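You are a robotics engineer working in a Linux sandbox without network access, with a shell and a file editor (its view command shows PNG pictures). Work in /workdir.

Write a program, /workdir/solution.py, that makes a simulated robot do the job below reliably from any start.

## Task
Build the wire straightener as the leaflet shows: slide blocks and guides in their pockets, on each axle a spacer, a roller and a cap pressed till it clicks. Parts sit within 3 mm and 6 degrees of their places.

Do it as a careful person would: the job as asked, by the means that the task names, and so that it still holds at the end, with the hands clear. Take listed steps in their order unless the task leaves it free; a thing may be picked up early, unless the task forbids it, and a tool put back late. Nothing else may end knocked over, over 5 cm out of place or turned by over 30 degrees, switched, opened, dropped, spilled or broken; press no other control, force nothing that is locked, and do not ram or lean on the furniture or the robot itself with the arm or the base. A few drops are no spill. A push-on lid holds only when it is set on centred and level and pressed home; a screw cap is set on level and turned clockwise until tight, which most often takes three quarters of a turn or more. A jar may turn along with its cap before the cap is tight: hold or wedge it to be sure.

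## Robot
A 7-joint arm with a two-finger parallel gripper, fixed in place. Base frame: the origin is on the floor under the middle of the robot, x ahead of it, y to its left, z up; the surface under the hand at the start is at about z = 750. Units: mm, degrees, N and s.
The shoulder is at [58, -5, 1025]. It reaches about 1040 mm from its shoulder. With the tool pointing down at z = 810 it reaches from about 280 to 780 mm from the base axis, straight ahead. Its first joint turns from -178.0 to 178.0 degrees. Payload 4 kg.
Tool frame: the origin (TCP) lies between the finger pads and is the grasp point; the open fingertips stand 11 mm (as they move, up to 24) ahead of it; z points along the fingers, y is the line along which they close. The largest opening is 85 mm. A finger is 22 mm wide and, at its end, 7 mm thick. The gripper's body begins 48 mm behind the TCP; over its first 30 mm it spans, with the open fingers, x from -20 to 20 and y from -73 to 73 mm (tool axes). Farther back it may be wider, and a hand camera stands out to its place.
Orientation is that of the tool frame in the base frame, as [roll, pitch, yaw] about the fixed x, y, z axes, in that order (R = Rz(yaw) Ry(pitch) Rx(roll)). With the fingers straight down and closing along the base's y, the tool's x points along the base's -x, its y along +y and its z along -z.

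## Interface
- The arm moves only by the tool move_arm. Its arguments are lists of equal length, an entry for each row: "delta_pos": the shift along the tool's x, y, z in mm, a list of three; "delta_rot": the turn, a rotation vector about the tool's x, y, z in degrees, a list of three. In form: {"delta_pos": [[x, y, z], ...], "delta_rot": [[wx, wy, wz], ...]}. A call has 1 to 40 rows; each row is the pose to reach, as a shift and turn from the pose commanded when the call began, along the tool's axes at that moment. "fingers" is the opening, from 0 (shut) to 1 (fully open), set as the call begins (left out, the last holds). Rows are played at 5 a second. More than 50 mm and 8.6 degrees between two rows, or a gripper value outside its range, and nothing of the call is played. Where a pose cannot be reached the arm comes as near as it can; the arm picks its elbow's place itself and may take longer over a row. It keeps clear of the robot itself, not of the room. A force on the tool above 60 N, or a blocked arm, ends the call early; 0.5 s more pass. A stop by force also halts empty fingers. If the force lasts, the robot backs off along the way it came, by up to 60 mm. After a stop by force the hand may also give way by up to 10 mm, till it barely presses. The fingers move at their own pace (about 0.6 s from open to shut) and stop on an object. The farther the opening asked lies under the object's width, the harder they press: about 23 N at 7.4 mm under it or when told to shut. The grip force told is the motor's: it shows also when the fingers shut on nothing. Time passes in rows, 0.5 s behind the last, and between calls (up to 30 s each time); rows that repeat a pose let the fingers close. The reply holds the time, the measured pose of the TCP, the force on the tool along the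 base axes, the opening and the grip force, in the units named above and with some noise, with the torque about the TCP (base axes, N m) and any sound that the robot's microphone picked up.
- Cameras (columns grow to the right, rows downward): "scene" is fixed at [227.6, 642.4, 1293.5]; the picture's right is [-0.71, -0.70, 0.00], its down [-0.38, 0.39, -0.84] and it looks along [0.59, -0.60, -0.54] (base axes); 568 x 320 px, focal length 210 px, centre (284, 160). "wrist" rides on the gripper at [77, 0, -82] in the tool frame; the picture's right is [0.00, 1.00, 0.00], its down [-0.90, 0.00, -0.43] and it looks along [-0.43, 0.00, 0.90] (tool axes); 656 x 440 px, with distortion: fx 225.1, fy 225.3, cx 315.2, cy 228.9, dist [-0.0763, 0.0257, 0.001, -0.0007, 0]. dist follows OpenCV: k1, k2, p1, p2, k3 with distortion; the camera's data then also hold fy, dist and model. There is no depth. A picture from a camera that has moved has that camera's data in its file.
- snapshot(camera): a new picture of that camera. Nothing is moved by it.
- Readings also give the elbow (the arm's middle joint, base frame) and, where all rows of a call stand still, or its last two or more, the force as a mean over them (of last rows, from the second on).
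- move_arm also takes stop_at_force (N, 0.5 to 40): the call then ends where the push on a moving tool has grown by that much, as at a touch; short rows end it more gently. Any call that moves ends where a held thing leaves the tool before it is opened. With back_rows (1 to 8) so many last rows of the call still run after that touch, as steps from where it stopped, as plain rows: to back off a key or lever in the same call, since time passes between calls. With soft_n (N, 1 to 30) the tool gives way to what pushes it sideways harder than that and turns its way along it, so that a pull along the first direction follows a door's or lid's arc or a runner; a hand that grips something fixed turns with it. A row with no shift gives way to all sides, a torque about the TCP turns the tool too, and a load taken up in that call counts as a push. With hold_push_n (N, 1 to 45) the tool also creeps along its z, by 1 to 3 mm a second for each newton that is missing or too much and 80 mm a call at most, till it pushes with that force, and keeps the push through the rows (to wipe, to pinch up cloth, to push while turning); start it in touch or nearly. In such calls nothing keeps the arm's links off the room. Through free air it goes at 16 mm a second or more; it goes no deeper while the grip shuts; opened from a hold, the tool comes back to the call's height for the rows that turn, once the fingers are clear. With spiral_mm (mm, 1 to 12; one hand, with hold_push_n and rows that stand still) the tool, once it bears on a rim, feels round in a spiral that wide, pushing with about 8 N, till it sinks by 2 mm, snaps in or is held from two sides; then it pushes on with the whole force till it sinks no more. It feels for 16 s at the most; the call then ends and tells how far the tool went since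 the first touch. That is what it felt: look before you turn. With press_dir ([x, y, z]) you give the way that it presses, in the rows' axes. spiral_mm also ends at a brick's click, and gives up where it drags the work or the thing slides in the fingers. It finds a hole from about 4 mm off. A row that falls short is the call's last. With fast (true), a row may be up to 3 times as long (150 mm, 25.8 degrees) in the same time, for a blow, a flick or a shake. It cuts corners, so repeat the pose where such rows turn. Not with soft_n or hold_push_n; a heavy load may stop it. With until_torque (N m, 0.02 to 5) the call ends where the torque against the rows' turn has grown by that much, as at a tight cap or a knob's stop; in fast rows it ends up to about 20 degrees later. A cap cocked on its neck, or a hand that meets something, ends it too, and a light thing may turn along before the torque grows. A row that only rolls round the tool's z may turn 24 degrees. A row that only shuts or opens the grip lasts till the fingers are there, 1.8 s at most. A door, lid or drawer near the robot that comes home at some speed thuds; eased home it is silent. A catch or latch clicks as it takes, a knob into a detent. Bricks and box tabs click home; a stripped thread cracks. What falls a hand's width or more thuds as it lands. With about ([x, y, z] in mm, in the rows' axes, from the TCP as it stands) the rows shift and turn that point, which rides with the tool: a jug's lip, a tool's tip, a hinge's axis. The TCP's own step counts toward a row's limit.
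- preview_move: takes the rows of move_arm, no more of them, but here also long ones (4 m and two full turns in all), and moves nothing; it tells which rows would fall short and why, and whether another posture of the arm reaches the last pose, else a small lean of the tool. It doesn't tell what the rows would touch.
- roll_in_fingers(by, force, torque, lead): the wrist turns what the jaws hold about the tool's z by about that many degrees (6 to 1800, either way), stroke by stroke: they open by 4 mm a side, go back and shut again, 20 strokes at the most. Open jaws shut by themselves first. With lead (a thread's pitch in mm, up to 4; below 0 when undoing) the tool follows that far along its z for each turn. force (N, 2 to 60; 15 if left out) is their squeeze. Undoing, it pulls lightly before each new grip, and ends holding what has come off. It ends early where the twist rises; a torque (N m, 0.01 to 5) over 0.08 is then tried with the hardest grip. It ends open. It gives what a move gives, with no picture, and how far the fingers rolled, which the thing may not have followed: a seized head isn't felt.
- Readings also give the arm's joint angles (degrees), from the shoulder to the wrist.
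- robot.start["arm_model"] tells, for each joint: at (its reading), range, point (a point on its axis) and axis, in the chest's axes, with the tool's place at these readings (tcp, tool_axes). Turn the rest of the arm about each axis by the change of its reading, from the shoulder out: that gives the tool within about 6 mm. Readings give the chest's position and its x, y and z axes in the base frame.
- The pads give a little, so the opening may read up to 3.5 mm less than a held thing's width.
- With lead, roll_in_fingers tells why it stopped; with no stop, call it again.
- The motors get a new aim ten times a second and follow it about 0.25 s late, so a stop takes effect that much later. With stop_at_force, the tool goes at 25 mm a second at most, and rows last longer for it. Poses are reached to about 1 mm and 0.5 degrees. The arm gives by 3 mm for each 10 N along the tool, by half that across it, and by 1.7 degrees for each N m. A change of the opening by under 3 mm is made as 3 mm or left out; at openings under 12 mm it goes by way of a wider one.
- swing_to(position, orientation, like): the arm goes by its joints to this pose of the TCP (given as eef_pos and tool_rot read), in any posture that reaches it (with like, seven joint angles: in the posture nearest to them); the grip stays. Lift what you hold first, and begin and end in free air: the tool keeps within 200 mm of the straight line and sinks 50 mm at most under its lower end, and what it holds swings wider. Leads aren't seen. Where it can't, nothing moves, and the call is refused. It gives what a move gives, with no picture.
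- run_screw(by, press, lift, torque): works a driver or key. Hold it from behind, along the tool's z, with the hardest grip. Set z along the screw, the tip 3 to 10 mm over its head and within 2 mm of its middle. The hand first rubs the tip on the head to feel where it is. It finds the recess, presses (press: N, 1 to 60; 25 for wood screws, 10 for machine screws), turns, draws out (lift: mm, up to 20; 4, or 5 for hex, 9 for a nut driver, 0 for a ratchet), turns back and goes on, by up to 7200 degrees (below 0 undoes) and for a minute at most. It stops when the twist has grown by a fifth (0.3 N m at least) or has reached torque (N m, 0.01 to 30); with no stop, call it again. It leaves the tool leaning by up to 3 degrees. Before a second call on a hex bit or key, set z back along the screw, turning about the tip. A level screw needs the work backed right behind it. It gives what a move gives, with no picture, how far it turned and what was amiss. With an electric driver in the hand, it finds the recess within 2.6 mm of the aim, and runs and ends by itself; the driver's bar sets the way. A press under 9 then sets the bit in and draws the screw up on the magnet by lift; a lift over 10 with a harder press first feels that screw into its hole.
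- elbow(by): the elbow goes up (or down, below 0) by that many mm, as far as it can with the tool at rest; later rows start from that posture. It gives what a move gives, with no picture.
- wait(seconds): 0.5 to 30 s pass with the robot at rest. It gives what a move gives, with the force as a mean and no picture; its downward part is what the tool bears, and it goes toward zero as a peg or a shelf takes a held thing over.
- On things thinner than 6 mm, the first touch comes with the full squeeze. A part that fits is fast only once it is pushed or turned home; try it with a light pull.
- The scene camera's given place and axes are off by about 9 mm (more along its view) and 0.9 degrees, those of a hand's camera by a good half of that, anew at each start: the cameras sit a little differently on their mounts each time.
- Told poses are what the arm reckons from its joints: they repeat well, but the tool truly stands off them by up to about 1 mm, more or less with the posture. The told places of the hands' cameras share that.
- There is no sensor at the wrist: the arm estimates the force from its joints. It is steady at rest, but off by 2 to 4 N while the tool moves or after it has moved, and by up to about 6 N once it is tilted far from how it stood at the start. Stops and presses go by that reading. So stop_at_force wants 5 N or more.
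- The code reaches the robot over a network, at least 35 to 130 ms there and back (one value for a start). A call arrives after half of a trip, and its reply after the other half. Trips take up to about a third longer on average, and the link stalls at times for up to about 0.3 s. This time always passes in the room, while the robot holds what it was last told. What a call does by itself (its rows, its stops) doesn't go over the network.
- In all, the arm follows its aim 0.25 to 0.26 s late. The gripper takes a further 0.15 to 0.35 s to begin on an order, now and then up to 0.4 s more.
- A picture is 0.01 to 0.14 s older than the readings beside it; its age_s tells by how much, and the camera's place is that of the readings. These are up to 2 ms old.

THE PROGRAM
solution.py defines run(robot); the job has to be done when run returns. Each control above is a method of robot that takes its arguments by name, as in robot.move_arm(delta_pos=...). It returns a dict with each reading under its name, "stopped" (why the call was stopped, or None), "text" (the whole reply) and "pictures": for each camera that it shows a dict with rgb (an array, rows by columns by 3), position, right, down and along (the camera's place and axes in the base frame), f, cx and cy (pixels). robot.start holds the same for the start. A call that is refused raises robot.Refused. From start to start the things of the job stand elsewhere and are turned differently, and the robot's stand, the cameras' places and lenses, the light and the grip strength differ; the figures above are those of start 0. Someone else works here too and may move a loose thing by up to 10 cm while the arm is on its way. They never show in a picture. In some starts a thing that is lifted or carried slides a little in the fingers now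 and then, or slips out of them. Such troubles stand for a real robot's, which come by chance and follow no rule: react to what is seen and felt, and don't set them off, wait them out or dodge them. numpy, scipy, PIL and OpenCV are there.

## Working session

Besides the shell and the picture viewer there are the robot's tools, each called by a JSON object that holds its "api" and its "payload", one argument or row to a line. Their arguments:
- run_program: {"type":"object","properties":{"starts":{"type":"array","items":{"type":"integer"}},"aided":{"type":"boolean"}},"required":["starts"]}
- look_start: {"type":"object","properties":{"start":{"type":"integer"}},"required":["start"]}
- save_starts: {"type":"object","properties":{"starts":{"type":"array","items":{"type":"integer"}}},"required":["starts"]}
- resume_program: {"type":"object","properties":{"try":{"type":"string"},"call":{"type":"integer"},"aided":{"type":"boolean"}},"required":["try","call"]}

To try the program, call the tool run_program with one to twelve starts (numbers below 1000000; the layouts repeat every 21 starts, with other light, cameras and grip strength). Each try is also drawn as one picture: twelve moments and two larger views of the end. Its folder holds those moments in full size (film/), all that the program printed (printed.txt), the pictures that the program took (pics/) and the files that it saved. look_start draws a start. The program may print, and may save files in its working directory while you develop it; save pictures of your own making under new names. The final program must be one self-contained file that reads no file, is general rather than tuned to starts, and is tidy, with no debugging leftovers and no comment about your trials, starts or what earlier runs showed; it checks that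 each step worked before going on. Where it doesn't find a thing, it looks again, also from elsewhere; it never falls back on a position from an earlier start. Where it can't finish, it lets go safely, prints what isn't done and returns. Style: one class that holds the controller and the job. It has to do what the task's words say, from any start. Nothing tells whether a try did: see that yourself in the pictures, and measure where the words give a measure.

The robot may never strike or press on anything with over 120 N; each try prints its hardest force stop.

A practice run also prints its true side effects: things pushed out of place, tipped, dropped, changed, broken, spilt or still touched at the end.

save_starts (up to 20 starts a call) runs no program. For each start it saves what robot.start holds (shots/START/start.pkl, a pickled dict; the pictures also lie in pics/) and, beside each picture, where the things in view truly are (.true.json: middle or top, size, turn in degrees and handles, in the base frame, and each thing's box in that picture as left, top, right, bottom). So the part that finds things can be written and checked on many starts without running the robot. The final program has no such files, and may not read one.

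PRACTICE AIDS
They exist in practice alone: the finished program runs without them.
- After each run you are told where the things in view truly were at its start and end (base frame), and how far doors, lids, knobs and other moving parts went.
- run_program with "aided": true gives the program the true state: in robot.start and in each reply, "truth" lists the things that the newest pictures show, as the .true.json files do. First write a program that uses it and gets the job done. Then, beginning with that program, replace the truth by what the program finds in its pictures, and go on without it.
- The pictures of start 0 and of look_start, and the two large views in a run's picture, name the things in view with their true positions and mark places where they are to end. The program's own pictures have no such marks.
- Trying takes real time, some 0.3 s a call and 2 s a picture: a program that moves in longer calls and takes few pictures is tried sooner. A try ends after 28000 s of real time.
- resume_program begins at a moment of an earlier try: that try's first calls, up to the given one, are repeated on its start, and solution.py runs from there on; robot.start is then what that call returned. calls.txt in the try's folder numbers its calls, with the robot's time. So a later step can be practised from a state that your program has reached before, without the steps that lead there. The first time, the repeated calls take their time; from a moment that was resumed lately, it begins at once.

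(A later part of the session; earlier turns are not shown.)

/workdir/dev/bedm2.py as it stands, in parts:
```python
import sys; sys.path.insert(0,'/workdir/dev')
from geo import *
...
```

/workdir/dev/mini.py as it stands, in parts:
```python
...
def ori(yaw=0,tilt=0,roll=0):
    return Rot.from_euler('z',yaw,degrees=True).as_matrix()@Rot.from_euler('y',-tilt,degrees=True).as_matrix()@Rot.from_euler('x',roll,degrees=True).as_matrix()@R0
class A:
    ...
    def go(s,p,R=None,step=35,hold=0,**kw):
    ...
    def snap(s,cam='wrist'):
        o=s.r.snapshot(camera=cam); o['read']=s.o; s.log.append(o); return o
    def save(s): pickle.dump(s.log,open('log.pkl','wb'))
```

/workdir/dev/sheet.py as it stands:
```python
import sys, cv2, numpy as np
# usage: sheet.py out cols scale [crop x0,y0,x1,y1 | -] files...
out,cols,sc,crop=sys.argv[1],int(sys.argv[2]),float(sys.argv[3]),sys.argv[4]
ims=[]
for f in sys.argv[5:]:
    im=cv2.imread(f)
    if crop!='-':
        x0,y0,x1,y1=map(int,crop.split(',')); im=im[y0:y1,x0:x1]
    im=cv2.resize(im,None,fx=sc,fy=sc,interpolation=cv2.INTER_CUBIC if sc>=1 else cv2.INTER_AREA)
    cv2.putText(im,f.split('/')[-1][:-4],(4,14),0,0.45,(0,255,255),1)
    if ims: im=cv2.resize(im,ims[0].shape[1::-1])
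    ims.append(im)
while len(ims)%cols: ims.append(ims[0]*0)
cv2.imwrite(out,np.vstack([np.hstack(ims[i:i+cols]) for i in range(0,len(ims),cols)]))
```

View /tmp/a.png

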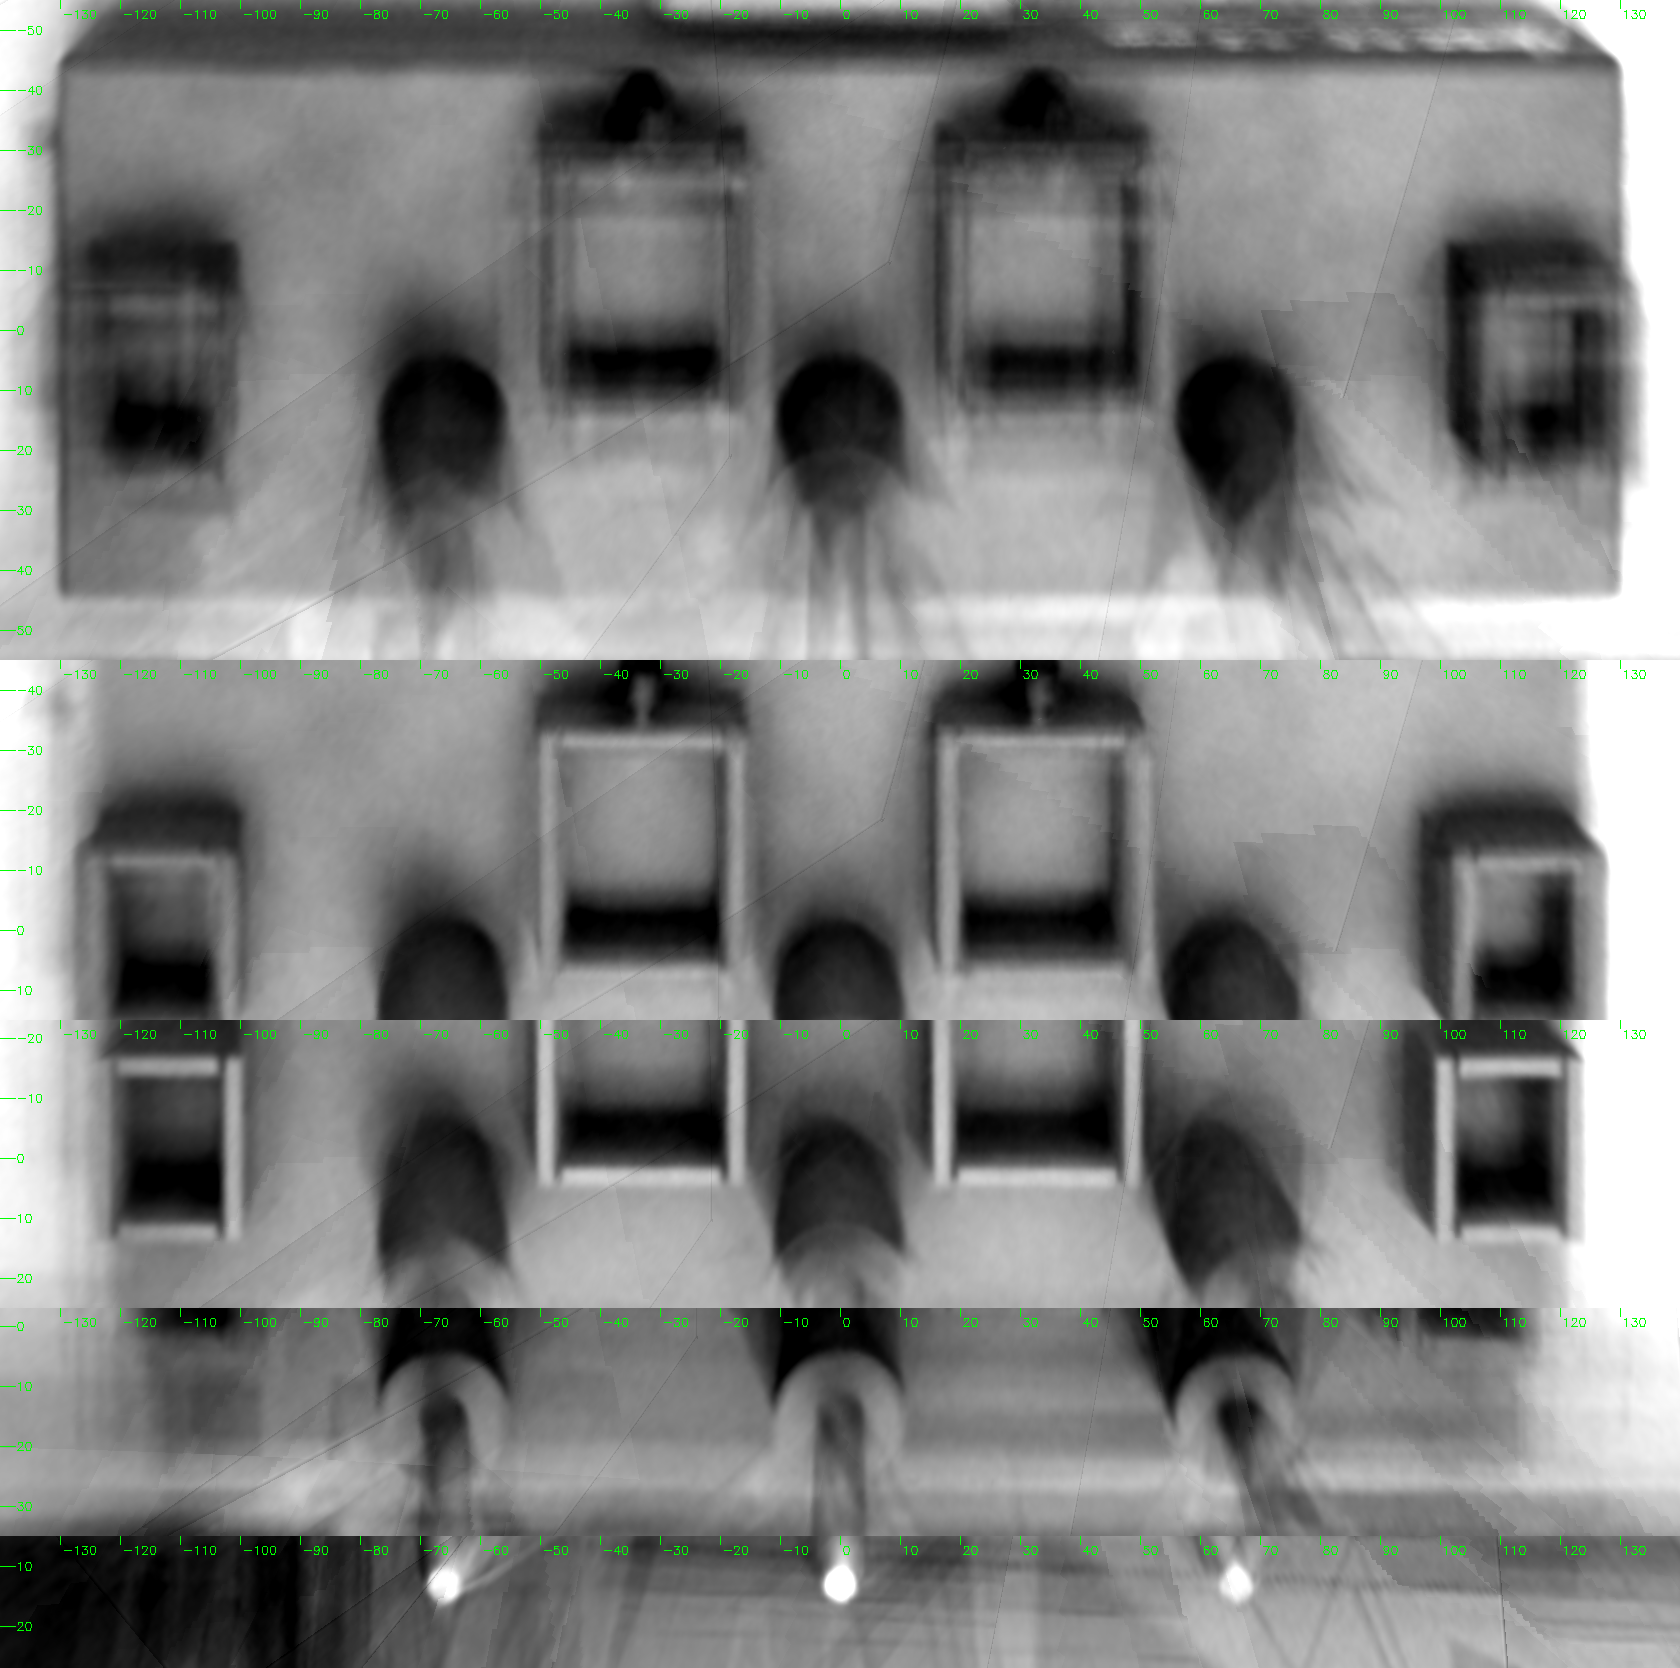

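```bash
cd /workdir; cat >> dev/mini.py <<'EOF'
def ik(p,R,sw=0):
    S=np.array([60,0,1025.]);a,b=420.8,314.4
    W=np.array(p)-309.5*R[:,2]-S; d=np.linalg.norm(W); u=W/d
    up=np.array([0,0,1.])-u[2]*u; up/=np.linalg.norm(up); side=np.cross(up,u)
    al=(a*a-b*b+d*d)/(2*d); h=np.sqrt(max(a*a-al*al,0))
    E=al*u+h*(np.cos(np.radians(sw))*up+np.sin(np.radians(sw))*side)
    q1=np.arctan2(E[1],E[0]); q2=np.arccos(E[2]/a)
    A=Rot.from_euler('ZY',[q1,q2]).as_matrix(); f=A.T@(W-E)/b
    q3=-np.arctan2(f[1],f[0]); q4=np.arccos(np.clip(f[2],-1,1))
    B=A@Rot.from_euler('ZY',[-q3,q4]).as_matrix()
    e=Rot.from_matrix(B.T@R@np.diag([-1,-1,1.])).as_euler('ZYZ')
    return np.degrees([q1,q2,q3,q4,-e[0],e[1],-e[2]])
def swing(s,p,R,sw=0):
    q=ik(p,R,sw); t=time.time()
    o=s.r.swing_to(position=list(map(float,p)),orientation=Rot.from_matrix(R).as_euler('xyz',degrees=True).tolist(),like=q.tolist())
    s.p=np.array(p,float); s.R=R; s.o=o
    print('swing',np.round(p,1),'like',q.round(0),'->',o['eef_pos'],o['tool_rot'],'q',o['joint angles'],'F',o['wrist_force'],'t',o['time_s'],o['stopped'],'real %.1f'%(time.time()-t),[k for k in o if k not in ('stopped','text','time_s','eef_pos','tool_rot','wrist_force','wrist_torque','grip_width','finger_force','joint angles','elbow','chest position','chest axes','pictures','truth',"joints allow a turn about the tool's z of")])
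    return o
A.swing=swing
EOF
cat > solution.py <<'EOF'
import sys; sys.path.insert(0,'/workdir/dev')
from mini import *
def run(robot):
    a=A(robot)
    a.swing([520,150,920],ori(0,0),0)
    a.swing([520,150,920],ori(0,0),-30)
    a.swing([520,-100,920],ori(0,20),20)
    a.swing([520,-100,920],ori(0,20),-30)
    a.swing([650,150,900],ori(0,0),0)
    for f in [1,.6,.4,.2,0]:
        a.go([650,150,800],ori(0,0),fingers=f,hold=4)
        a.go([650,150,765],step=1,stop_at_force=5)
        print(robot.wait(seconds=.5)['text'].replace('\n','; ')[:250])
    a.go([650,150,860],fingers=.4)
    R=ori(0,20); z=R[:,2]
    g=np.array([630,92,768.5])-20*z
    a.go(g+[0,0,60],R); a.snap()
    a.go(g+[0,0,20]); a.go(g,step=8,hold=2); a.snap()
    a.go(g,fingers=0,hold=5); a.snap()
    a.go(g+[0,0,90]); a.snap()
    t=np.array([749,230,825+6.5])-20*z
    a.go(t+[0,0,20]); a.go(t+[0,0,3],hold=2); a.snap()
    for d in [(0,0),(0,.7),(0,1.4),(0,2),(0,3),(0,-1),(0,-2),(1,0),(2,0),(-1,0),(-2,0)]:
        a.go(t+[*d,3],hold=2)
        print('offset',d,'z0',t[2])
        a.go(t+[*d,-12],step=2,stop_at_force=6)
        a.go([*a.p[:2],t[2]+3],R)
    a.snap()
    a.save()
EOF
```

```text
(no output)
```

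{"api": "run_program", "payload": {
  "starts": [0],
  "aided": true
}}

```text
start 0: the program ran to its end; ended at 137 s after 67 calls; force stops 0; side effects: roll spacer4 is still touched; picture: runs/004_start0/film.png
truly, at the start (base frame, mm): blue slide block middle [741.0, 508.0, 786.0], turned 60.0 degrees; blue slide block middle [635.0, 300.0, 786.0], turned 128.0 degrees; yellow wire guide middle [503.0, 368.0, 784.0], turned -139.0 degrees; yellow wire guide middle [514.0, 210.0, 784.0], turned -145.0 degrees; brass spacer middle [594.0, 95.0, 767.0], turned -166.0 degrees; grooved steel roller middle [483.0, 421.0, 768.0], turned -8.0 degrees; brass spacer middle [366.0, -24.0, 755.0], turned -26.0 degrees; grooved steel roller middle [533.0, 292.0, 768.0], turned 81.0 degrees; brass spacer middle [723.0, -146.0, 755.0], turned 30.0 degrees; grooved steel roller middle [599.0, 582.0, 756.0], turned -97.0 degrees; brass spacer middle [469.0, 35.0, 767.0], turned 105.0 degrees; grooved steel roller middle [571.0, 342.0, 768.0], turned -103.0 degrees; brass spacer middle [630.0, 92.0, 767.0], turned 10.0 degrees; grooved steel roller middle [509.0, 548.0, 768.0], turned -178.0 degrees; red axle cap middle [508.0, 106.0, 768.0], turned 92.0 degrees; red axle cap middle [606.0, -84.0, 768.0], turned -53.0 degrees
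truly, at the end (base frame, mm): blue slide block middle [741.0, 508.0, 786.0], turned 60.0 degrees; blue slide block middle [635.0, 300.0, 786.0], turned 128.0 degrees; yellow wire guide middle [503.0, 368.0, 784.0], turned -139.0 degrees; yellow wire guide middle [514.0, 210.0, 784.0], turned -145.0 degrees; grooved steel roller middle [483.0, 421.0, 768.0], turned -8.0 degrees; grooved steel roller middle [533.0, 292.0, 768.0], turned 81.0 degrees; grooved steel roller middle [599.0, 582.0, 756.0], turned -97.0 degrees; grooved steel roller middle [571.0, 342.0, 768.0], turned -103.0 degrees; brass spacer middle [746.0, 231.0, 832.0], turned 13.0 degrees; grooved steel roller middle [509.0, 548.0, 768.0], turned -178.0 degrees; straightener bed middle [735.0, 230.0, 793.0], turned -90.0 degrees; straightener kit board middle [635.0, 230.0, 759.0], turned -90.0 degrees; straightener leaflet middle [937.0, 367.0, 883.0], turned -93.0 degrees
30.  853.3] {} -> [741.9, 229.8, 852.9] [-179.8, 20.0, -180.0] F [1.6, -0.7, -0.3] w 17.7 23.1 q [17.6, 53.6, -9.2, 62.0, 20.3, 47.7, 146.5] t 125.5 None {}
go [744.2 230.  853.3] {} -> [743.0, 230.3, 853.2] [-179.8, 20.1, 180.0] F [0.9, -1.3, 1.3] w 17.7 23.0 q [17.7, 53.7, -9.2, 61.6, 20.3, 47.9, 146.6] t 126.7 None {'mean force': [0.93, -1.19, 1.39]}
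offset (2, 0) z0 850.2938524157182
go [744.2 230.  838.3] {'stop_at_force': 6} -> [742.3, 229.6, 839.1] [-179.7, 20.0, 180.0] F [-2.9, -2.4, 3.1] w 17.7 22.4 q [17.7, 54.6, -9.0, 62.4, 20.7, 46.4, 146.0] t 128.9 None {}
go [744.2 230.  853.3] {} -> [743.4, 231.2, 853.7] [-179.9, 20.0, 180.0] F [0.2, -0.4, -0.5] w 17.7 22.8 q [17.6, 53.8, -9.5, 61.4, 20.5, 48.1, 146.5] t 129.7 None {}
go [741.2 230.  853.3] {} -> [739.9, 230.4, 853.0] [-179.8, 20.1, 180.0] F [0.3, 0.2, -0.6] w 17.7 23.0 q [17.6, 53.3, -9.4, 62.5, 20.7, 47.5, 146.2] t 130.8 None {'mean force': [0.2, 0.03, -0.37]}
offset (-1, 0) z0 850.2938524157182
go [741.2 230.  838.3] {'stop_at_force': 6} -> [741.2, 229.8, 848.9] [-179.8, 20.1, 180.0] F [1.8, 0.1, 2.8] w 17.7 23.1 q [17.6, 53.7, -9.3, 62.5, 20.9, 47.0, 146.0] t 132.4 stopped in row 5: the force on the tool changed by as much as was asked; the commanded pose now lies on the row's line, as far along as the tool got {'stopped in row 5': "the force on the tool changed by as much as was asked; the commanded pose now lies on the row's line, as far along as the tool got"}
go [741.2 229.8 853.3] {} -> [740.0, 229.6, 853.5] [179.7, 19.7, 179.9] F [1.4, 0.6, -0.6] w 17.7 22.7 q [17.1, 53.4, -10.0, 62.2, 20.4, 47.8, 146.6] t 133.1 None {}
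go [740.2 230.  853.3] {} -> [738.9, 230.7, 854.0] [179.8, 19.8, 179.9] F [1.2, 0.6, -0.1] w 17.7 23.4 q [17.3, 53.3, -9.9, 62.4, 20.4, 47.8, 146.5] t 134.3 None {'mean force': [1.41, 0.92, -0.07]}
offset (-2, 0) z0 850.2938524157182
go [740.2 230.  838.3] {'stop_at_force': 6} -> [739.4, 230.2, 851.3] [179.8, 20.0, 179.9] F [1.4, -2.2, 2.2] w 17.7 22.7 q [17.2, 53.3, -9.9, 62.9, 20.7, 47.0, 146.2] t 135.9 stopped in row 5: the force on the tool changed by as much as was asked; the commanded pose now lies on the row's line, as far along as the tool got {'stopped in row 5': "the force on the tool changed by as much as was asked; the commanded pose now lies on the row's line, as far along as the tool got"}
go [739.4 230.2 853.3] {} -> [739.1, 230.2, 853.5] [179.7, 20.0, 179.9] F [0.6, -0.4, 1.0] w 17.7 23.1 q [17.2, 53.1, -9.9, 62.9, 20.7, 47.2, 146.2] t 136.7 None {}
```

```bash
cd /workdir; d=$(ls -d runs/* | tail -1); cat $d/printed.txt | sed "s/{'mean force.*//" | awk '/^go/ && !/stop_at|fingers/ {next} {print}' | cut -c1-260
```

```text
swing [520 150 920] like [ 18.  30.  -0.  90.  -0.  60. 162.] -> [519.7, 149.9, 920.2] [-179.9, -0.1, -179.8] q [16.1, 30.5, -2.8, 89.8, 1.7, 59.9, 160.8] F [0.5, 0.9, 1.1] t 3.9 None real 1.4 []
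swing [520 150 920] like [-11.  38. -49.  90.  30.  66. 136.] -> [520.3, 150.2, 919.6] [-180.0, -0.1, -179.9] q [-10.3, 39.3, -47.9, 88.6, 30.8, 66.2, 136.2] F [0.3, -0.9, 2.7] t 6.7 None real 1.0 []
swing [ 520 -100  920] like [  19.   25.   47.  114.  -44.   38. -125.] -> [519.6, -99.9, 920.0] [-179.9, 19.9, -179.9] q [20.1, 23.2, 48.0, 114.9, -43.0, 37.5, -125.1] F [1.0, 0.3, -0.4] t 20.5 None real 4.7 []
swing [ 520 -100  920] like [-59.  30. -62. 114.  43.  37. 154.] -> [519.8, -99.7, 919.8] [179.8, 20.2, 179.8] q [-58.4, 32.0, -60.7, 112.4, 44.5, 37.0, 153.7] F [1.4, -2.0, 2.0] t 35.2 None real 5.1 []
swing [650 150 900] like [ 14.  48.   0.  61.  -0.  72. 166.] -> [650.2, 150.3, 900.3] [179.8, -0.1, 179.9] q [13.2, 47.8, -1.9, 60.5, 1.3, 71.9, 165.0] F [-0.9, -2.1, 1.9] t 39.2 None real 1.6 []
go [650 150 800] {'fingers': 1} -> [649.7, 150.1, 799.9] [179.8, -0.1, 179.9] F [0.3, -1.4, 2.3] w 85.2 0.0 q [13.4, 54.0, -1.3, 67.3, 0.9, 58.8, 165.2] t 41.1 None 
go [650 150 765] {'stop_at_force': 5} -> [650.2, 150.5, 772.4] [-180.0, -0.1, 179.8] F [0.2, -0.7, 2.5] w 85.2 0.5 q [13.5, 56.2, -1.5, 68.1, 1.5, 55.8, 164.7] t 48.3 stopped in row 33: the force on the tool changed by as much as was asked; the commanded pose 
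time_s: 49.4; eef_pos: [650.4, 150.6, 772.5]; tool_rot: [-180.0, -0.1, 179.8]; wrist_force: [0.5, -0.5, 2.1]; mean force: [0.29, -0.68, 2.23]; wrist_torque: [0.11, -0.07, -0.13]; grip_width: 85.2; finger_force: 0.1; joint angles: [13.5, 56.2, -1.5, 6
go [650 150 800] {'fingers': 0.6} -> [649.7, 149.4, 799.9] [180.0, 0.2, -179.7] F [2.1, -1.6, 1.6] w 51.2 0.1 q [13.1, 53.8, -2.0, 67.7, 1.9, 58.4, 165.0] t 50.9 None 
go [650 150 765] {'stop_at_force': 5} -> [649.4, 149.1, 782.4] [180.0, 0.1, -179.7] F [0.1, -0.8, 3.5] w 51.2 0.0 q [13.0, 55.3, -2.2, 68.2, 2.3, 56.5, 164.8] t 56.1 stopped in row 23: the force on the tool changed by as much as was asked; the commanded pose n
time_s: 57.1; eef_pos: [649.6, 149.2, 782.5]; tool_rot: [180.0, 0.2, -179.7]; wrist_force: [0.4, -0.6, 2.9]; mean force: [0.3, -0.73, 2.97]; wrist_torque: [0.13, -0.22, -0.12]; grip_width: 51.2; finger_force: 0.1; joint angles: [13.0, 55.2, -2.2, 68.
go [650 150 800] {'fingers': 0.4} -> [650.5, 150.3, 799.9] [180.0, 0.2, 179.8] F [-0.6, -0.8, 0.5] w 34.3 0.1 q [13.1, 54.0, -2.4, 67.4, 2.3, 58.5, 164.2] t 58.7 None 
go [650 150 765] {'stop_at_force': 5} -> [650.3, 150.4, 785.0] [180.0, 0.1, 179.8] F [0.3, -1.1, 2.8] w 34.3 0.1 q [13.0, 55.2, -2.5, 67.9, 2.5, 56.9, 164.0] t 63.1 stopped in row 19: the force on the tool changed by as much as was asked; the commanded pose no
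time_s: 64.2; eef_pos: [650.4, 150.4, 785.0]; tool_rot: [180.0, 0.2, 179.8]; wrist_force: [0.1, -1.2, 2.3]; mean force: [0.07, -1.08, 2.39]; wrist_torque: [0.37, -0.34, -0.14]; grip_width: 34.3; finger_force: 0.0; joint angles: [13.0, 55.2, -2.5, 67.
go [650 150 800] {'fingers': 0.2} -> [649.8, 150.0, 799.9] [180.0, 0.2, 179.8] F [0.0, -1.6, 0.6] w 17.2 0.0 q [12.8, 53.9, -2.8, 67.6, 2.7, 58.4, 163.9] t 65.7 None 
go [650 150 765] {'stop_at_force': 5} -> [649.9, 150.0, 786.0] [180.0, 0.1, 179.8] F [0.2, -1.6, 3.3] w 17.2 0.1 q [12.8, 55.1, -2.9, 67.9, 2.9, 57.0, 163.8] t 69.8 stopped in row 18: the force on the tool changed by as much as was asked; the commanded pose no
time_s: 70.9; eef_pos: [650.0, 150.1, 786.1]; tool_rot: [180.0, 0.2, 179.8]; wrist_force: [0.2, -1.5, 2.9]; mean force: [0.2, -1.53, 2.9]; wrist_torque: [0.36, -0.18, -0.08]; grip_width: 17.2; finger_force: 0.0; joint angles: [12.8, 55.0, -2.9, 68.0,
go [650 150 800] {'fingers': 0} -> [650.5, 150.1, 800.0] [-180.0, -0.2, -179.7] F [0.6, -1.3, 1.6] w 0.0 17.0 q [12.5, 54.2, -3.4, 66.9, 3.1, 59.1, 164.3] t 72.4 None 
go [650 150 765] {'stop_at_force': 5} -> [650.3, 150.0, 785.5] [-180.0, -0.2, -179.7] F [1.6, -0.4, 3.4] w 0.0 16.9 q [12.4, 55.3, -3.5, 67.4, 3.4, 57.5, 164.1] t 76.9 stopped in row 19: the force on the tool changed by as much as was asked; the commanded pose
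time_s: 77.9; eef_pos: [650.5, 150.1, 785.5]; tool_rot: [-180.0, -0.2, -179.7]; wrist_force: [1.9, -0.4, 3.2]; mean force: [1.79, -0.43, 3.18]; wrist_torque: [0.27, 0.13, 0.11]; grip_width: 0.0; finger_force: 16.8; joint angles: [12.4, 55.4, -3.5, 67
go [650 150 860] {'fingers': 0.4} -> [649.6, 150.3, 859.7] [-180.0, -0.1, -179.7] F [0.5, -0.8, 1.6] w 34.0 0.0 q [12.0, 50.0, -4.7, 63.8, 3.9, 66.4, 163.8] t 79.1 None {}
go [623.2  92.  787.3] {'fingers': 0} -> [622.7, 92.7, 788.3] [179.8, 20.1, -179.9] F [0.6, -1.0, 3.0] w 17.7 22.6 q [8.1, 42.6, -4.7, 102.1, 23.8, 16.9, 147.5] t 85.5 None 
offset (0, 0) z0 850.2938524157182
go [742.2 230.  838.3] {'stop_at_force': 6} -> [742.3, 229.7, 838.3] [179.9, 20.0, -179.9] F [1.0, 0.1, 4.0] w 17.7 23.1 q [17.4, 54.5, -9.3, 62.8, 20.6, 45.8, 146.3] t 93.1 None {}
offset (0, 0.7) z0 850.2938524157182
go [742.2 230.7 838.3] {'stop_at_force': 6} -> [742.2, 229.6, 838.6] [-180.0, 20.1, -179.9] F [1.5, -2.7, 4.1] w 17.7 22.8 q [17.4, 54.5, -9.4, 62.9, 21.0, 45.8, 146.0] t 97.2 None {}
offset (0, 1.4) z0 850.2938524157182
go [742.2 231.4 838.3] {'stop_at_force': 6} -> [742.2, 229.7, 839.0] [-179.9, 20.0, -179.9] F [0.6, -3.1, 2.8] w 17.7 22.9 q [18.1, 54.4, -7.9, 62.7, 19.3, 45.9, 147.0] t 101.5 None {}
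offset (0, 2) z0 850.2938524157182
go [742.2 232.  838.3] {'stop_at_force': 6} -> [742.1, 230.1, 848.5] [-179.8, 20.1, -180.0] F [0.0, -3.0, 3.6] w 17.7 22.4 q [18.2, 53.8, -8.1, 62.2, 19.5, 47.0, 146.9] t 105.3 stopped in row 6: the force on the tool changed by as much as was asked; the comman
offset (0, 3) z0 850.2938524157182
go [742.2 233.  838.3] {'stop_at_force': 6} -> [742.7, 234.8, 851.1] [179.8, 19.8, 179.9] F [0.2, 0.5, 2.2] w 17.7 22.6 q [18.1, 54.1, -8.7, 61.0, 19.2, 48.1, 147.0] t 109.0 stopped in row 6: the force on the tool changed by as much as was asked; the commanded
offset (0, -1) z0 850.2938524157182
go [742.2 229.  838.3] {'stop_at_force': 6} -> [741.7, 229.4, 839.0] [-179.9, 20.2, -180.0] F [3.3, 1.7, 2.6] w 17.7 23.1 q [17.9, 54.2, -8.3, 63.2, 20.0, 45.4, 146.4] t 113.4 None {}
offset (0, -2) z0 850.2938524157182
go [742.2 228.  838.3] {'stop_at_force': 6} -> [741.8, 229.1, 838.9] [-179.9, 20.2, 180.0] F [1.8, -0.2, 0.3] w 17.7 23.0 q [17.8, 54.3, -8.5, 63.2, 20.3, 45.5, 146.2] t 119.0 None {}
offset (1, 0) z0 850.2938524157182
go [743.2 230.  838.3] {'stop_at_force': 6} -> [742.1, 229.8, 838.4] [-179.8, 20.1, 180.0] F [-0.3, -1.3, 0.7] w 17.7 23.3 q [17.8, 54.5, -8.8, 62.7, 20.5, 46.0, 146.1] t 124.8 None {}
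offset (2, 0) z0 850.2938524157182
go [744.2 230.  838.3] {'stop_at_force': 6} -> [742.3, 229.6, 839.1] [-179.7, 20.0, 180.0] F [-2.9, -2.4, 3.1] w 17.7 22.4 q [17.7, 54.6, -9.0, 62.4, 20.7, 46.4, 146.0] t 128.9 None {}
offset (-1, 0) z0 850.2938524157182
go [741.2 230.  838.3] {'stop_at_force': 6} -> [741.2, 229.8, 848.9] [-179.8, 20.1, 180.0] F [1.8, 0.1, 2.8] w 17.7 23.1 q [17.6, 53.7, -9.3, 62.5, 20.9, 47.0, 146.0] t 132.4 stopped in row 5: the force on the tool changed by as much as was asked; the commande
offset (-2, 0) z0 850.2938524157182
go [740.2 230.  838.3] {'stop_at_force': 6} -> [739.4, 230.2, 851.3] [179.8, 20.0, 179.9] F [1.4, -2.2, 2.2] w 17.7 22.7 q [17.2, 53.3, -9.9, 62.9, 20.7, 47.0, 146.2] t 135.9 stopped in row 5: the force on the tool changed by as much as was asked; the commande
```

```bash
cd /workdir/runs/004_start0/pics; python3 ../../../dev/sheet.py /tmp/a.png 3 3 215,190,415,340 $(ls *wrist.png | tail -6)
```

```text
(no output)
```

View /tmp/a.png

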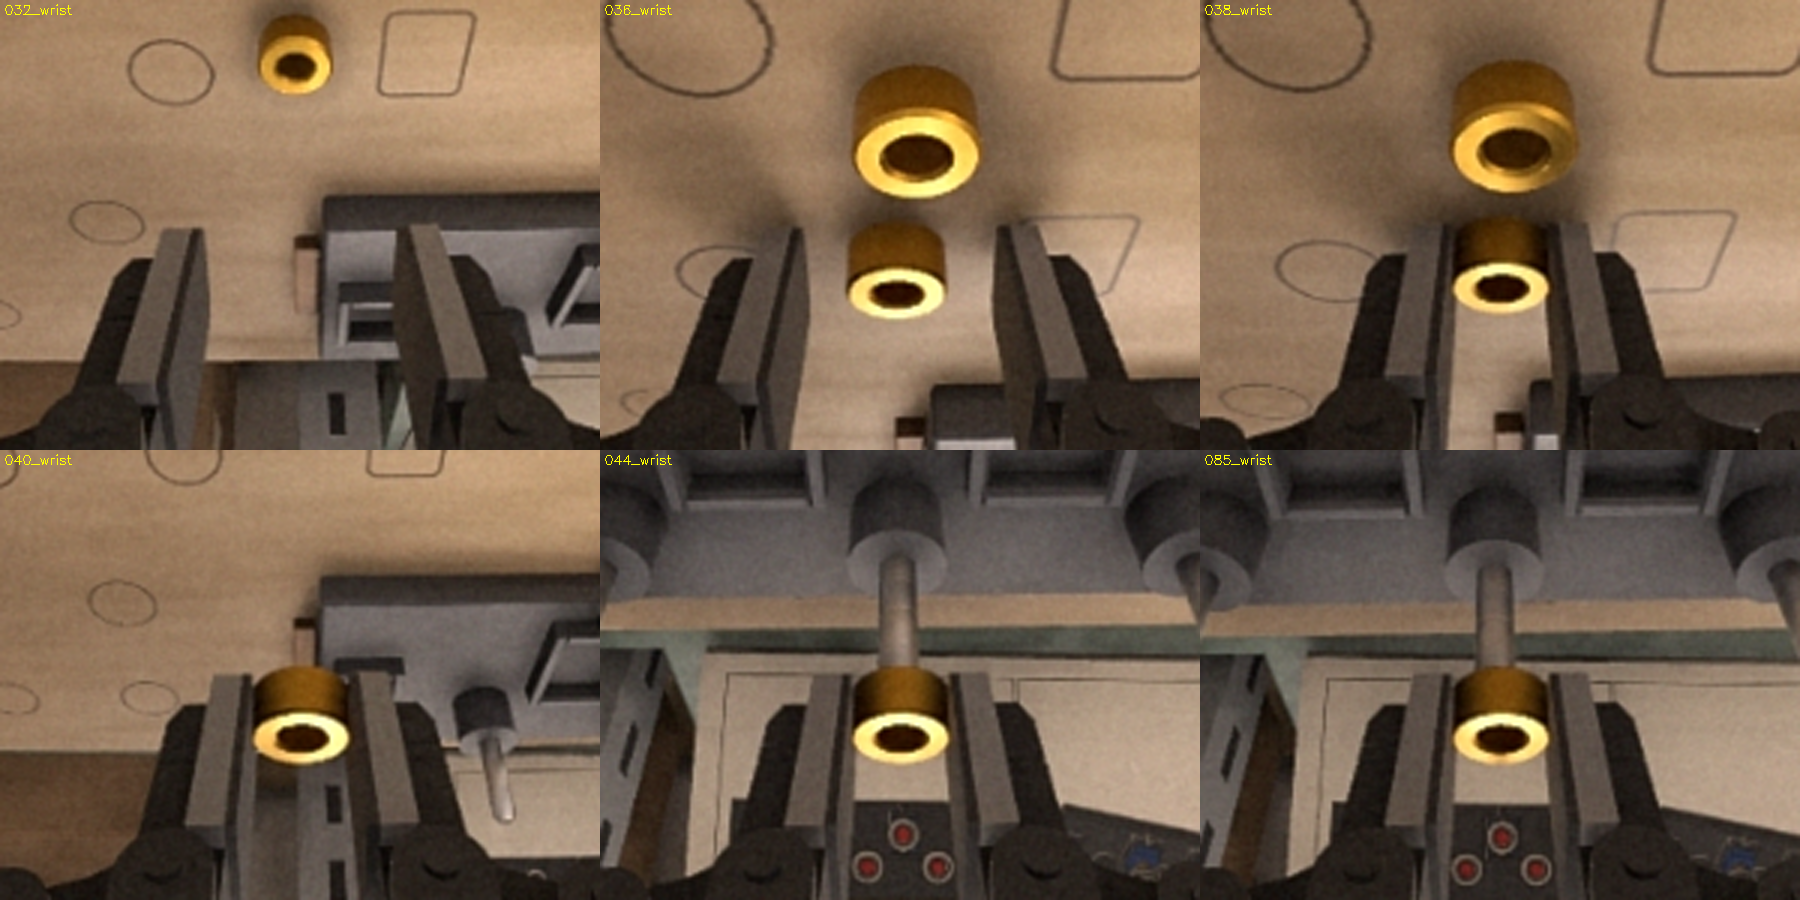

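```bash
cd /workdir; cat > solution.py <<'EOF'
import sys; sys.path.insert(0,'/workdir/dev')
from mini import *
def fine(a,p,R):
    p=np.array(p,float); o=a.go(p,R,hold=1)
    for i in range(2):
        e=p-o['eef_pos']
        if np.linalg.norm(e)<.4: break
        o=a.go(a.p+e,R,hold=1)
def pick(a,c,yaw,w,tilt=20,sw=0,d=20):
    R=ori(yaw,tilt); g=np.array(c,float)-d*R[:,2]
    a.swing([g[0],g[1],900],R,sw); a.go(g+[0,0,50],fingers=(w+14)/85,hold=2); a.snap()
    a.go(g+[0,0,10]); fine(a,g,R); a.snap(); a.go(a.p,fingers=0,hold=5); a.go(g+[0,0,100]); a.snap()
def over(a,c,up,tilt=20,d=20):
    R=ori(0,tilt); g=np.array(c,float)-d*R[:,2]
    a.swing([g[0],g[1],900],R,0); fine(a,g+[0,0,up],R); a.snap(); print('#seat z',g[2]); return g
def run(robot):
    a=A(robot)
    pick(a,[635,300,762+14],38,26,sw=-20)
    g=over(a,[721,197,774+14],14)
    a.go(a.p-[0,0,20],step=2,stop_at_force=8); a.snap()
    a.go(a.p,fingers=32/85,hold=4); a.go(a.p+[0,0,70]); a.snap()
    pick(a,[630,92,768.5],-10,18)
    g=over(a,[721,197,793+6.5],36)
    a.go(a.p-[0,0,44],step=3,stop_at_force=8); a.snap()
    a.go(a.p,fingers=24/85,hold=4); a.go(a.p+[0,0,70]); a.snap()
    pick(a,[571,342,769],10,32)
    g=over(a,[721,197,803+7],26)
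    a.go(a.p-[0,0,34],step=3,stop_at_force=8); a.snap()
    a.go(a.p,fingers=38/85,hold=4); a.go(a.p+[0,0,70]); a.snap()
    pick(a,[508,106,769],-40,16)
    g=over(a,[721,197,815+7],14)
    a.go(a.p-[0,0,20],step=2,stop_at_force=6); a.snap()
    for i in range(8):
        o=a.go(a.p-[0,0,1.5],hold=1); print('#',o['text'].replace('\n','; ')[:400] if 'click' in o['text'] else o['wrist_force'],o['eef_pos'])
        if o['wrist_force'][2]>30: break
    a.snap()
    a.go(np.array(o['eef_pos'])+[0,0,.5],a.R);a.go(a.p,fingers=24/85,hold=4); a.go(a.p+[0,0,70]); a.snap()
    pick(a,[514,210,762+35],-55,16)
    g=over(a,[735,118,774+35],14)
    a.go(a.p-[0,0,20],step=2,stop_at_force=8); a.snap()
    a.go(a.p,fingers=24/85,hold=4); a.go(a.p+[0,0,70]); a.snap()
    a.go([680,170,880],ori(0,10));a.snap()
    a.save(); print('\n'*3+'.'*3000)
EOF
```

```text
(no output)
```

{"api": "run_program", "payload": {
  "starts": [0],
  "aided": true
}}

```text
start 0: the program ran to its end; ended at 124 s after 109 calls; force stops 0; side effects: none; picture: runs/005_start0/film.png
truly, at the start (base frame, mm): blue slide block middle [741.0, 508.0, 786.0], turned 60.0 degrees; blue slide block middle [635.0, 300.0, 786.0], turned 128.0 degrees; yellow wire guide middle [503.0, 368.0, 784.0], turned -139.0 degrees; yellow wire guide middle [514.0, 210.0, 784.0], turned -145.0 degrees; brass spacer middle [594.0, 95.0, 767.0], turned -166.0 degrees; grooved steel roller middle [483.0, 421.0, 768.0], turned -8.0 degrees; brass spacer middle [366.0, -24.0, 755.0], turned -26.0 degrees; grooved steel roller middle [533.0, 292.0, 768.0], turned 81.0 degrees; brass spacer middle [723.0, -146.0, 755.0], turned 30.0 degrees; grooved steel roller middle [599.0, 582.0, 756.0],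 turned -97.0 degrees; brass spacer middle [469.0, 35.0, 767.0], turned 105.0 degrees; grooved steel roller middle [571.0, 342.0, 768.0], turned -103.0 degrees; brass spacer middle [630.0, 92.0, 767.0], turned 10.0 degrees; grooved steel roller middle [509.0, 548.0, 768.0], turned -178.0 degrees; red axle cap middle [508.0, 106.0, 768.0], turned 92.0 degrees; red axle cap middle [606.0, -84.0, 768.0], turned -53.0 degrees
truly, at the end (base frame, mm): blue slide block middle [741.0, 508.0, 786.0], turned 60.0 degrees; blue slide block middle [721.0, 197.0, 800.0], turned 90.0 degrees; yellow wire guide middle [503.0, 368.0, 784.0], turned -139.0 degrees; yellow wire guide middle [736.0, 118.0, 798.0], turned -90.0 degrees; brass spacer middle [594.0, 95.0, 767.0], turned -166.0 degrees; grooved steel roller middle [483.0, 421.0, 768.0], turned -8.0 degrees; grooved steel roller middle [533.0, 292.0, 768.0], turned 81.0 degrees; brass spacer middle [723.0, -146.0, 755.0], turned 30.0 degrees; grooved steel roller middle [599.0, 582.0, 756.0], turned -97.0 degrees; grooved steel roller middle [721.0, 197.0, 810.0], turned -113.0 degrees; grooved steel roller middle [509.0, 548.0, 768.0], turned -178.0 degrees; red axle cap middle [606.0, -84.0, 768.0], turned -53.0 degrees; red axle cap middle [572.0, 290.0, 768.0], turned -6.0 degrees; straightener bed middle [735.0, 230.0, 793.0], turned -90.0 degrees; straightener kit board middle [635.0, 230.0, 759.0], turned -90.0 degrees; straightener leaflet middle [937.0, 367.0, 883.0], turned -93.0 degrees
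................................................................................................................................................................................................................................................................................................................................................................................................................................................................................................................................................................................................................................................................................................................................................................................................................................................................................................................................................................................................................................................................................................................................................................................................................................................................................................................................................................................................................................................................................................................................................................................................................................................................................................................................................................................................................................................................................................................................................................................................................................................................................................................................................................................................................................................................................................................................................................................................................................................................................................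...................................................................................................
```

```bash
cd /workdir; d=$(ls -d runs/* | tail -1); cat $d/printed.txt | sed "s/{'mean force.*//; s/ q \[.*\] t/ t/; s/: the force on.*//" | grep -E "stop_at|'fingers': 0}|^#" | cut -c1-360; cd $d/pics;  python3 ../../../dev/sheet.py /tmp/a.png 6 1.6 215,180,415,360 $(ls *wrist.png | tail -n +2)
```

```text
go [629.5 296.5 795.3] {'fingers': 0} -> [629.4, 296.3, 795.5] [180.0, 20.2, -142.0] F [2.0, -0.6, 1.7] w 26.0 22.6 t 11.0 None 
#seat z 806.7938524157182
go [714.4 197.3 800.9] {'stop_at_force': 8} -> [714.4, 196.7, 809.8] [180.0, 20.2, -179.8] F [1.1, -0.7, 3.0] w 26.0 23.1 t 20.5 stopped in row 10
go [623.3  93.2 787.3] {'fingers': 0} -> [623.3, 92.7, 788.2] [-179.9, 19.8, 170.2] F [1.5, -1.3, 4.7] w 17.7 23.3 t 31.3 None 
#seat z 818.2938524157182
go [713.9 196.9 810.6] {'stop_at_force': 8} -> [714.2, 196.5, 819.9] [179.9, 20.1, -180.0] F [0.5, -1.0, 2.8] w 17.7 22.8 t 41.5 stopped in row 15
go [563.9 340.7 787.8] {'fingers': 0} -> [564.0, 340.4, 787.8] [-179.9, 20.1, -170.0] F [0.5, 0.3, 1.0] w 31.6 23.1 t 54.1 None 
#seat z 828.7938524157182
go [714.4 196.6 821.6] {'stop_at_force': 8} -> [714.2, 196.4, 830.0] [180.0, 20.0, 180.0] F [-0.9, 1.9, 3.1] w 31.6 22.7 t 63.2 stopped in row 12
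go [502.8 110.4 787.8] {'fingers': 0} -> [502.7, 110.8, 788.1] [-180.0, 19.8, 140.0] F [2.2, -1.6, 2.3] w 0.0 13.4 t 76.0 None 
#seat z 840.7938524157182
go [714.2 197.  834.8] {'stop_at_force': 6} -> [714.2, 197.2, 848.3] [180.0, 19.9, 179.8] F [0.6, 0.5, 4.5] w 0.0 18.4 t 84.5 stopped in row 8
# [0.4, 0.4, 6.6] [714.2, 197.2, 848.1]
# [-0.2, 0.3, 7.9] [714.3, 197.3, 848.1]
# [-0.7, 0.2, 9.1] [714.3, 197.3, 848.0]
# [-1.8, -0.7, 11.6] [714.4, 197.3, 847.9]
# [-2.6, -1.1, 12.0] [714.5, 197.3, 847.9]
# [-2.5, -1.0, 13.3] [714.3, 197.3, 847.8]
# [-3.0, -1.1, 14.0] [714.7, 197.6, 847.9]
# [-3.8, -2.1, 15.8] [714.5, 197.5, 847.8]
go [510.4 215.  815.2] {'fingers': 0} -> [509.7, 215.1, 815.7] [179.9, 19.9, 125.1] F [0.5, -0.1, 2.5] w 16.0 22.8 t 108.5 None 
#seat z 827.7938524157182
go [728.2 118.  821.8] {'stop_at_force': 8} -> [728.2, 117.8, 829.5] [179.9, 20.0, -179.9] F [0.5, -1.2, 0.8] w 16.0 23.5 t 119.1 stopped in row 11
```

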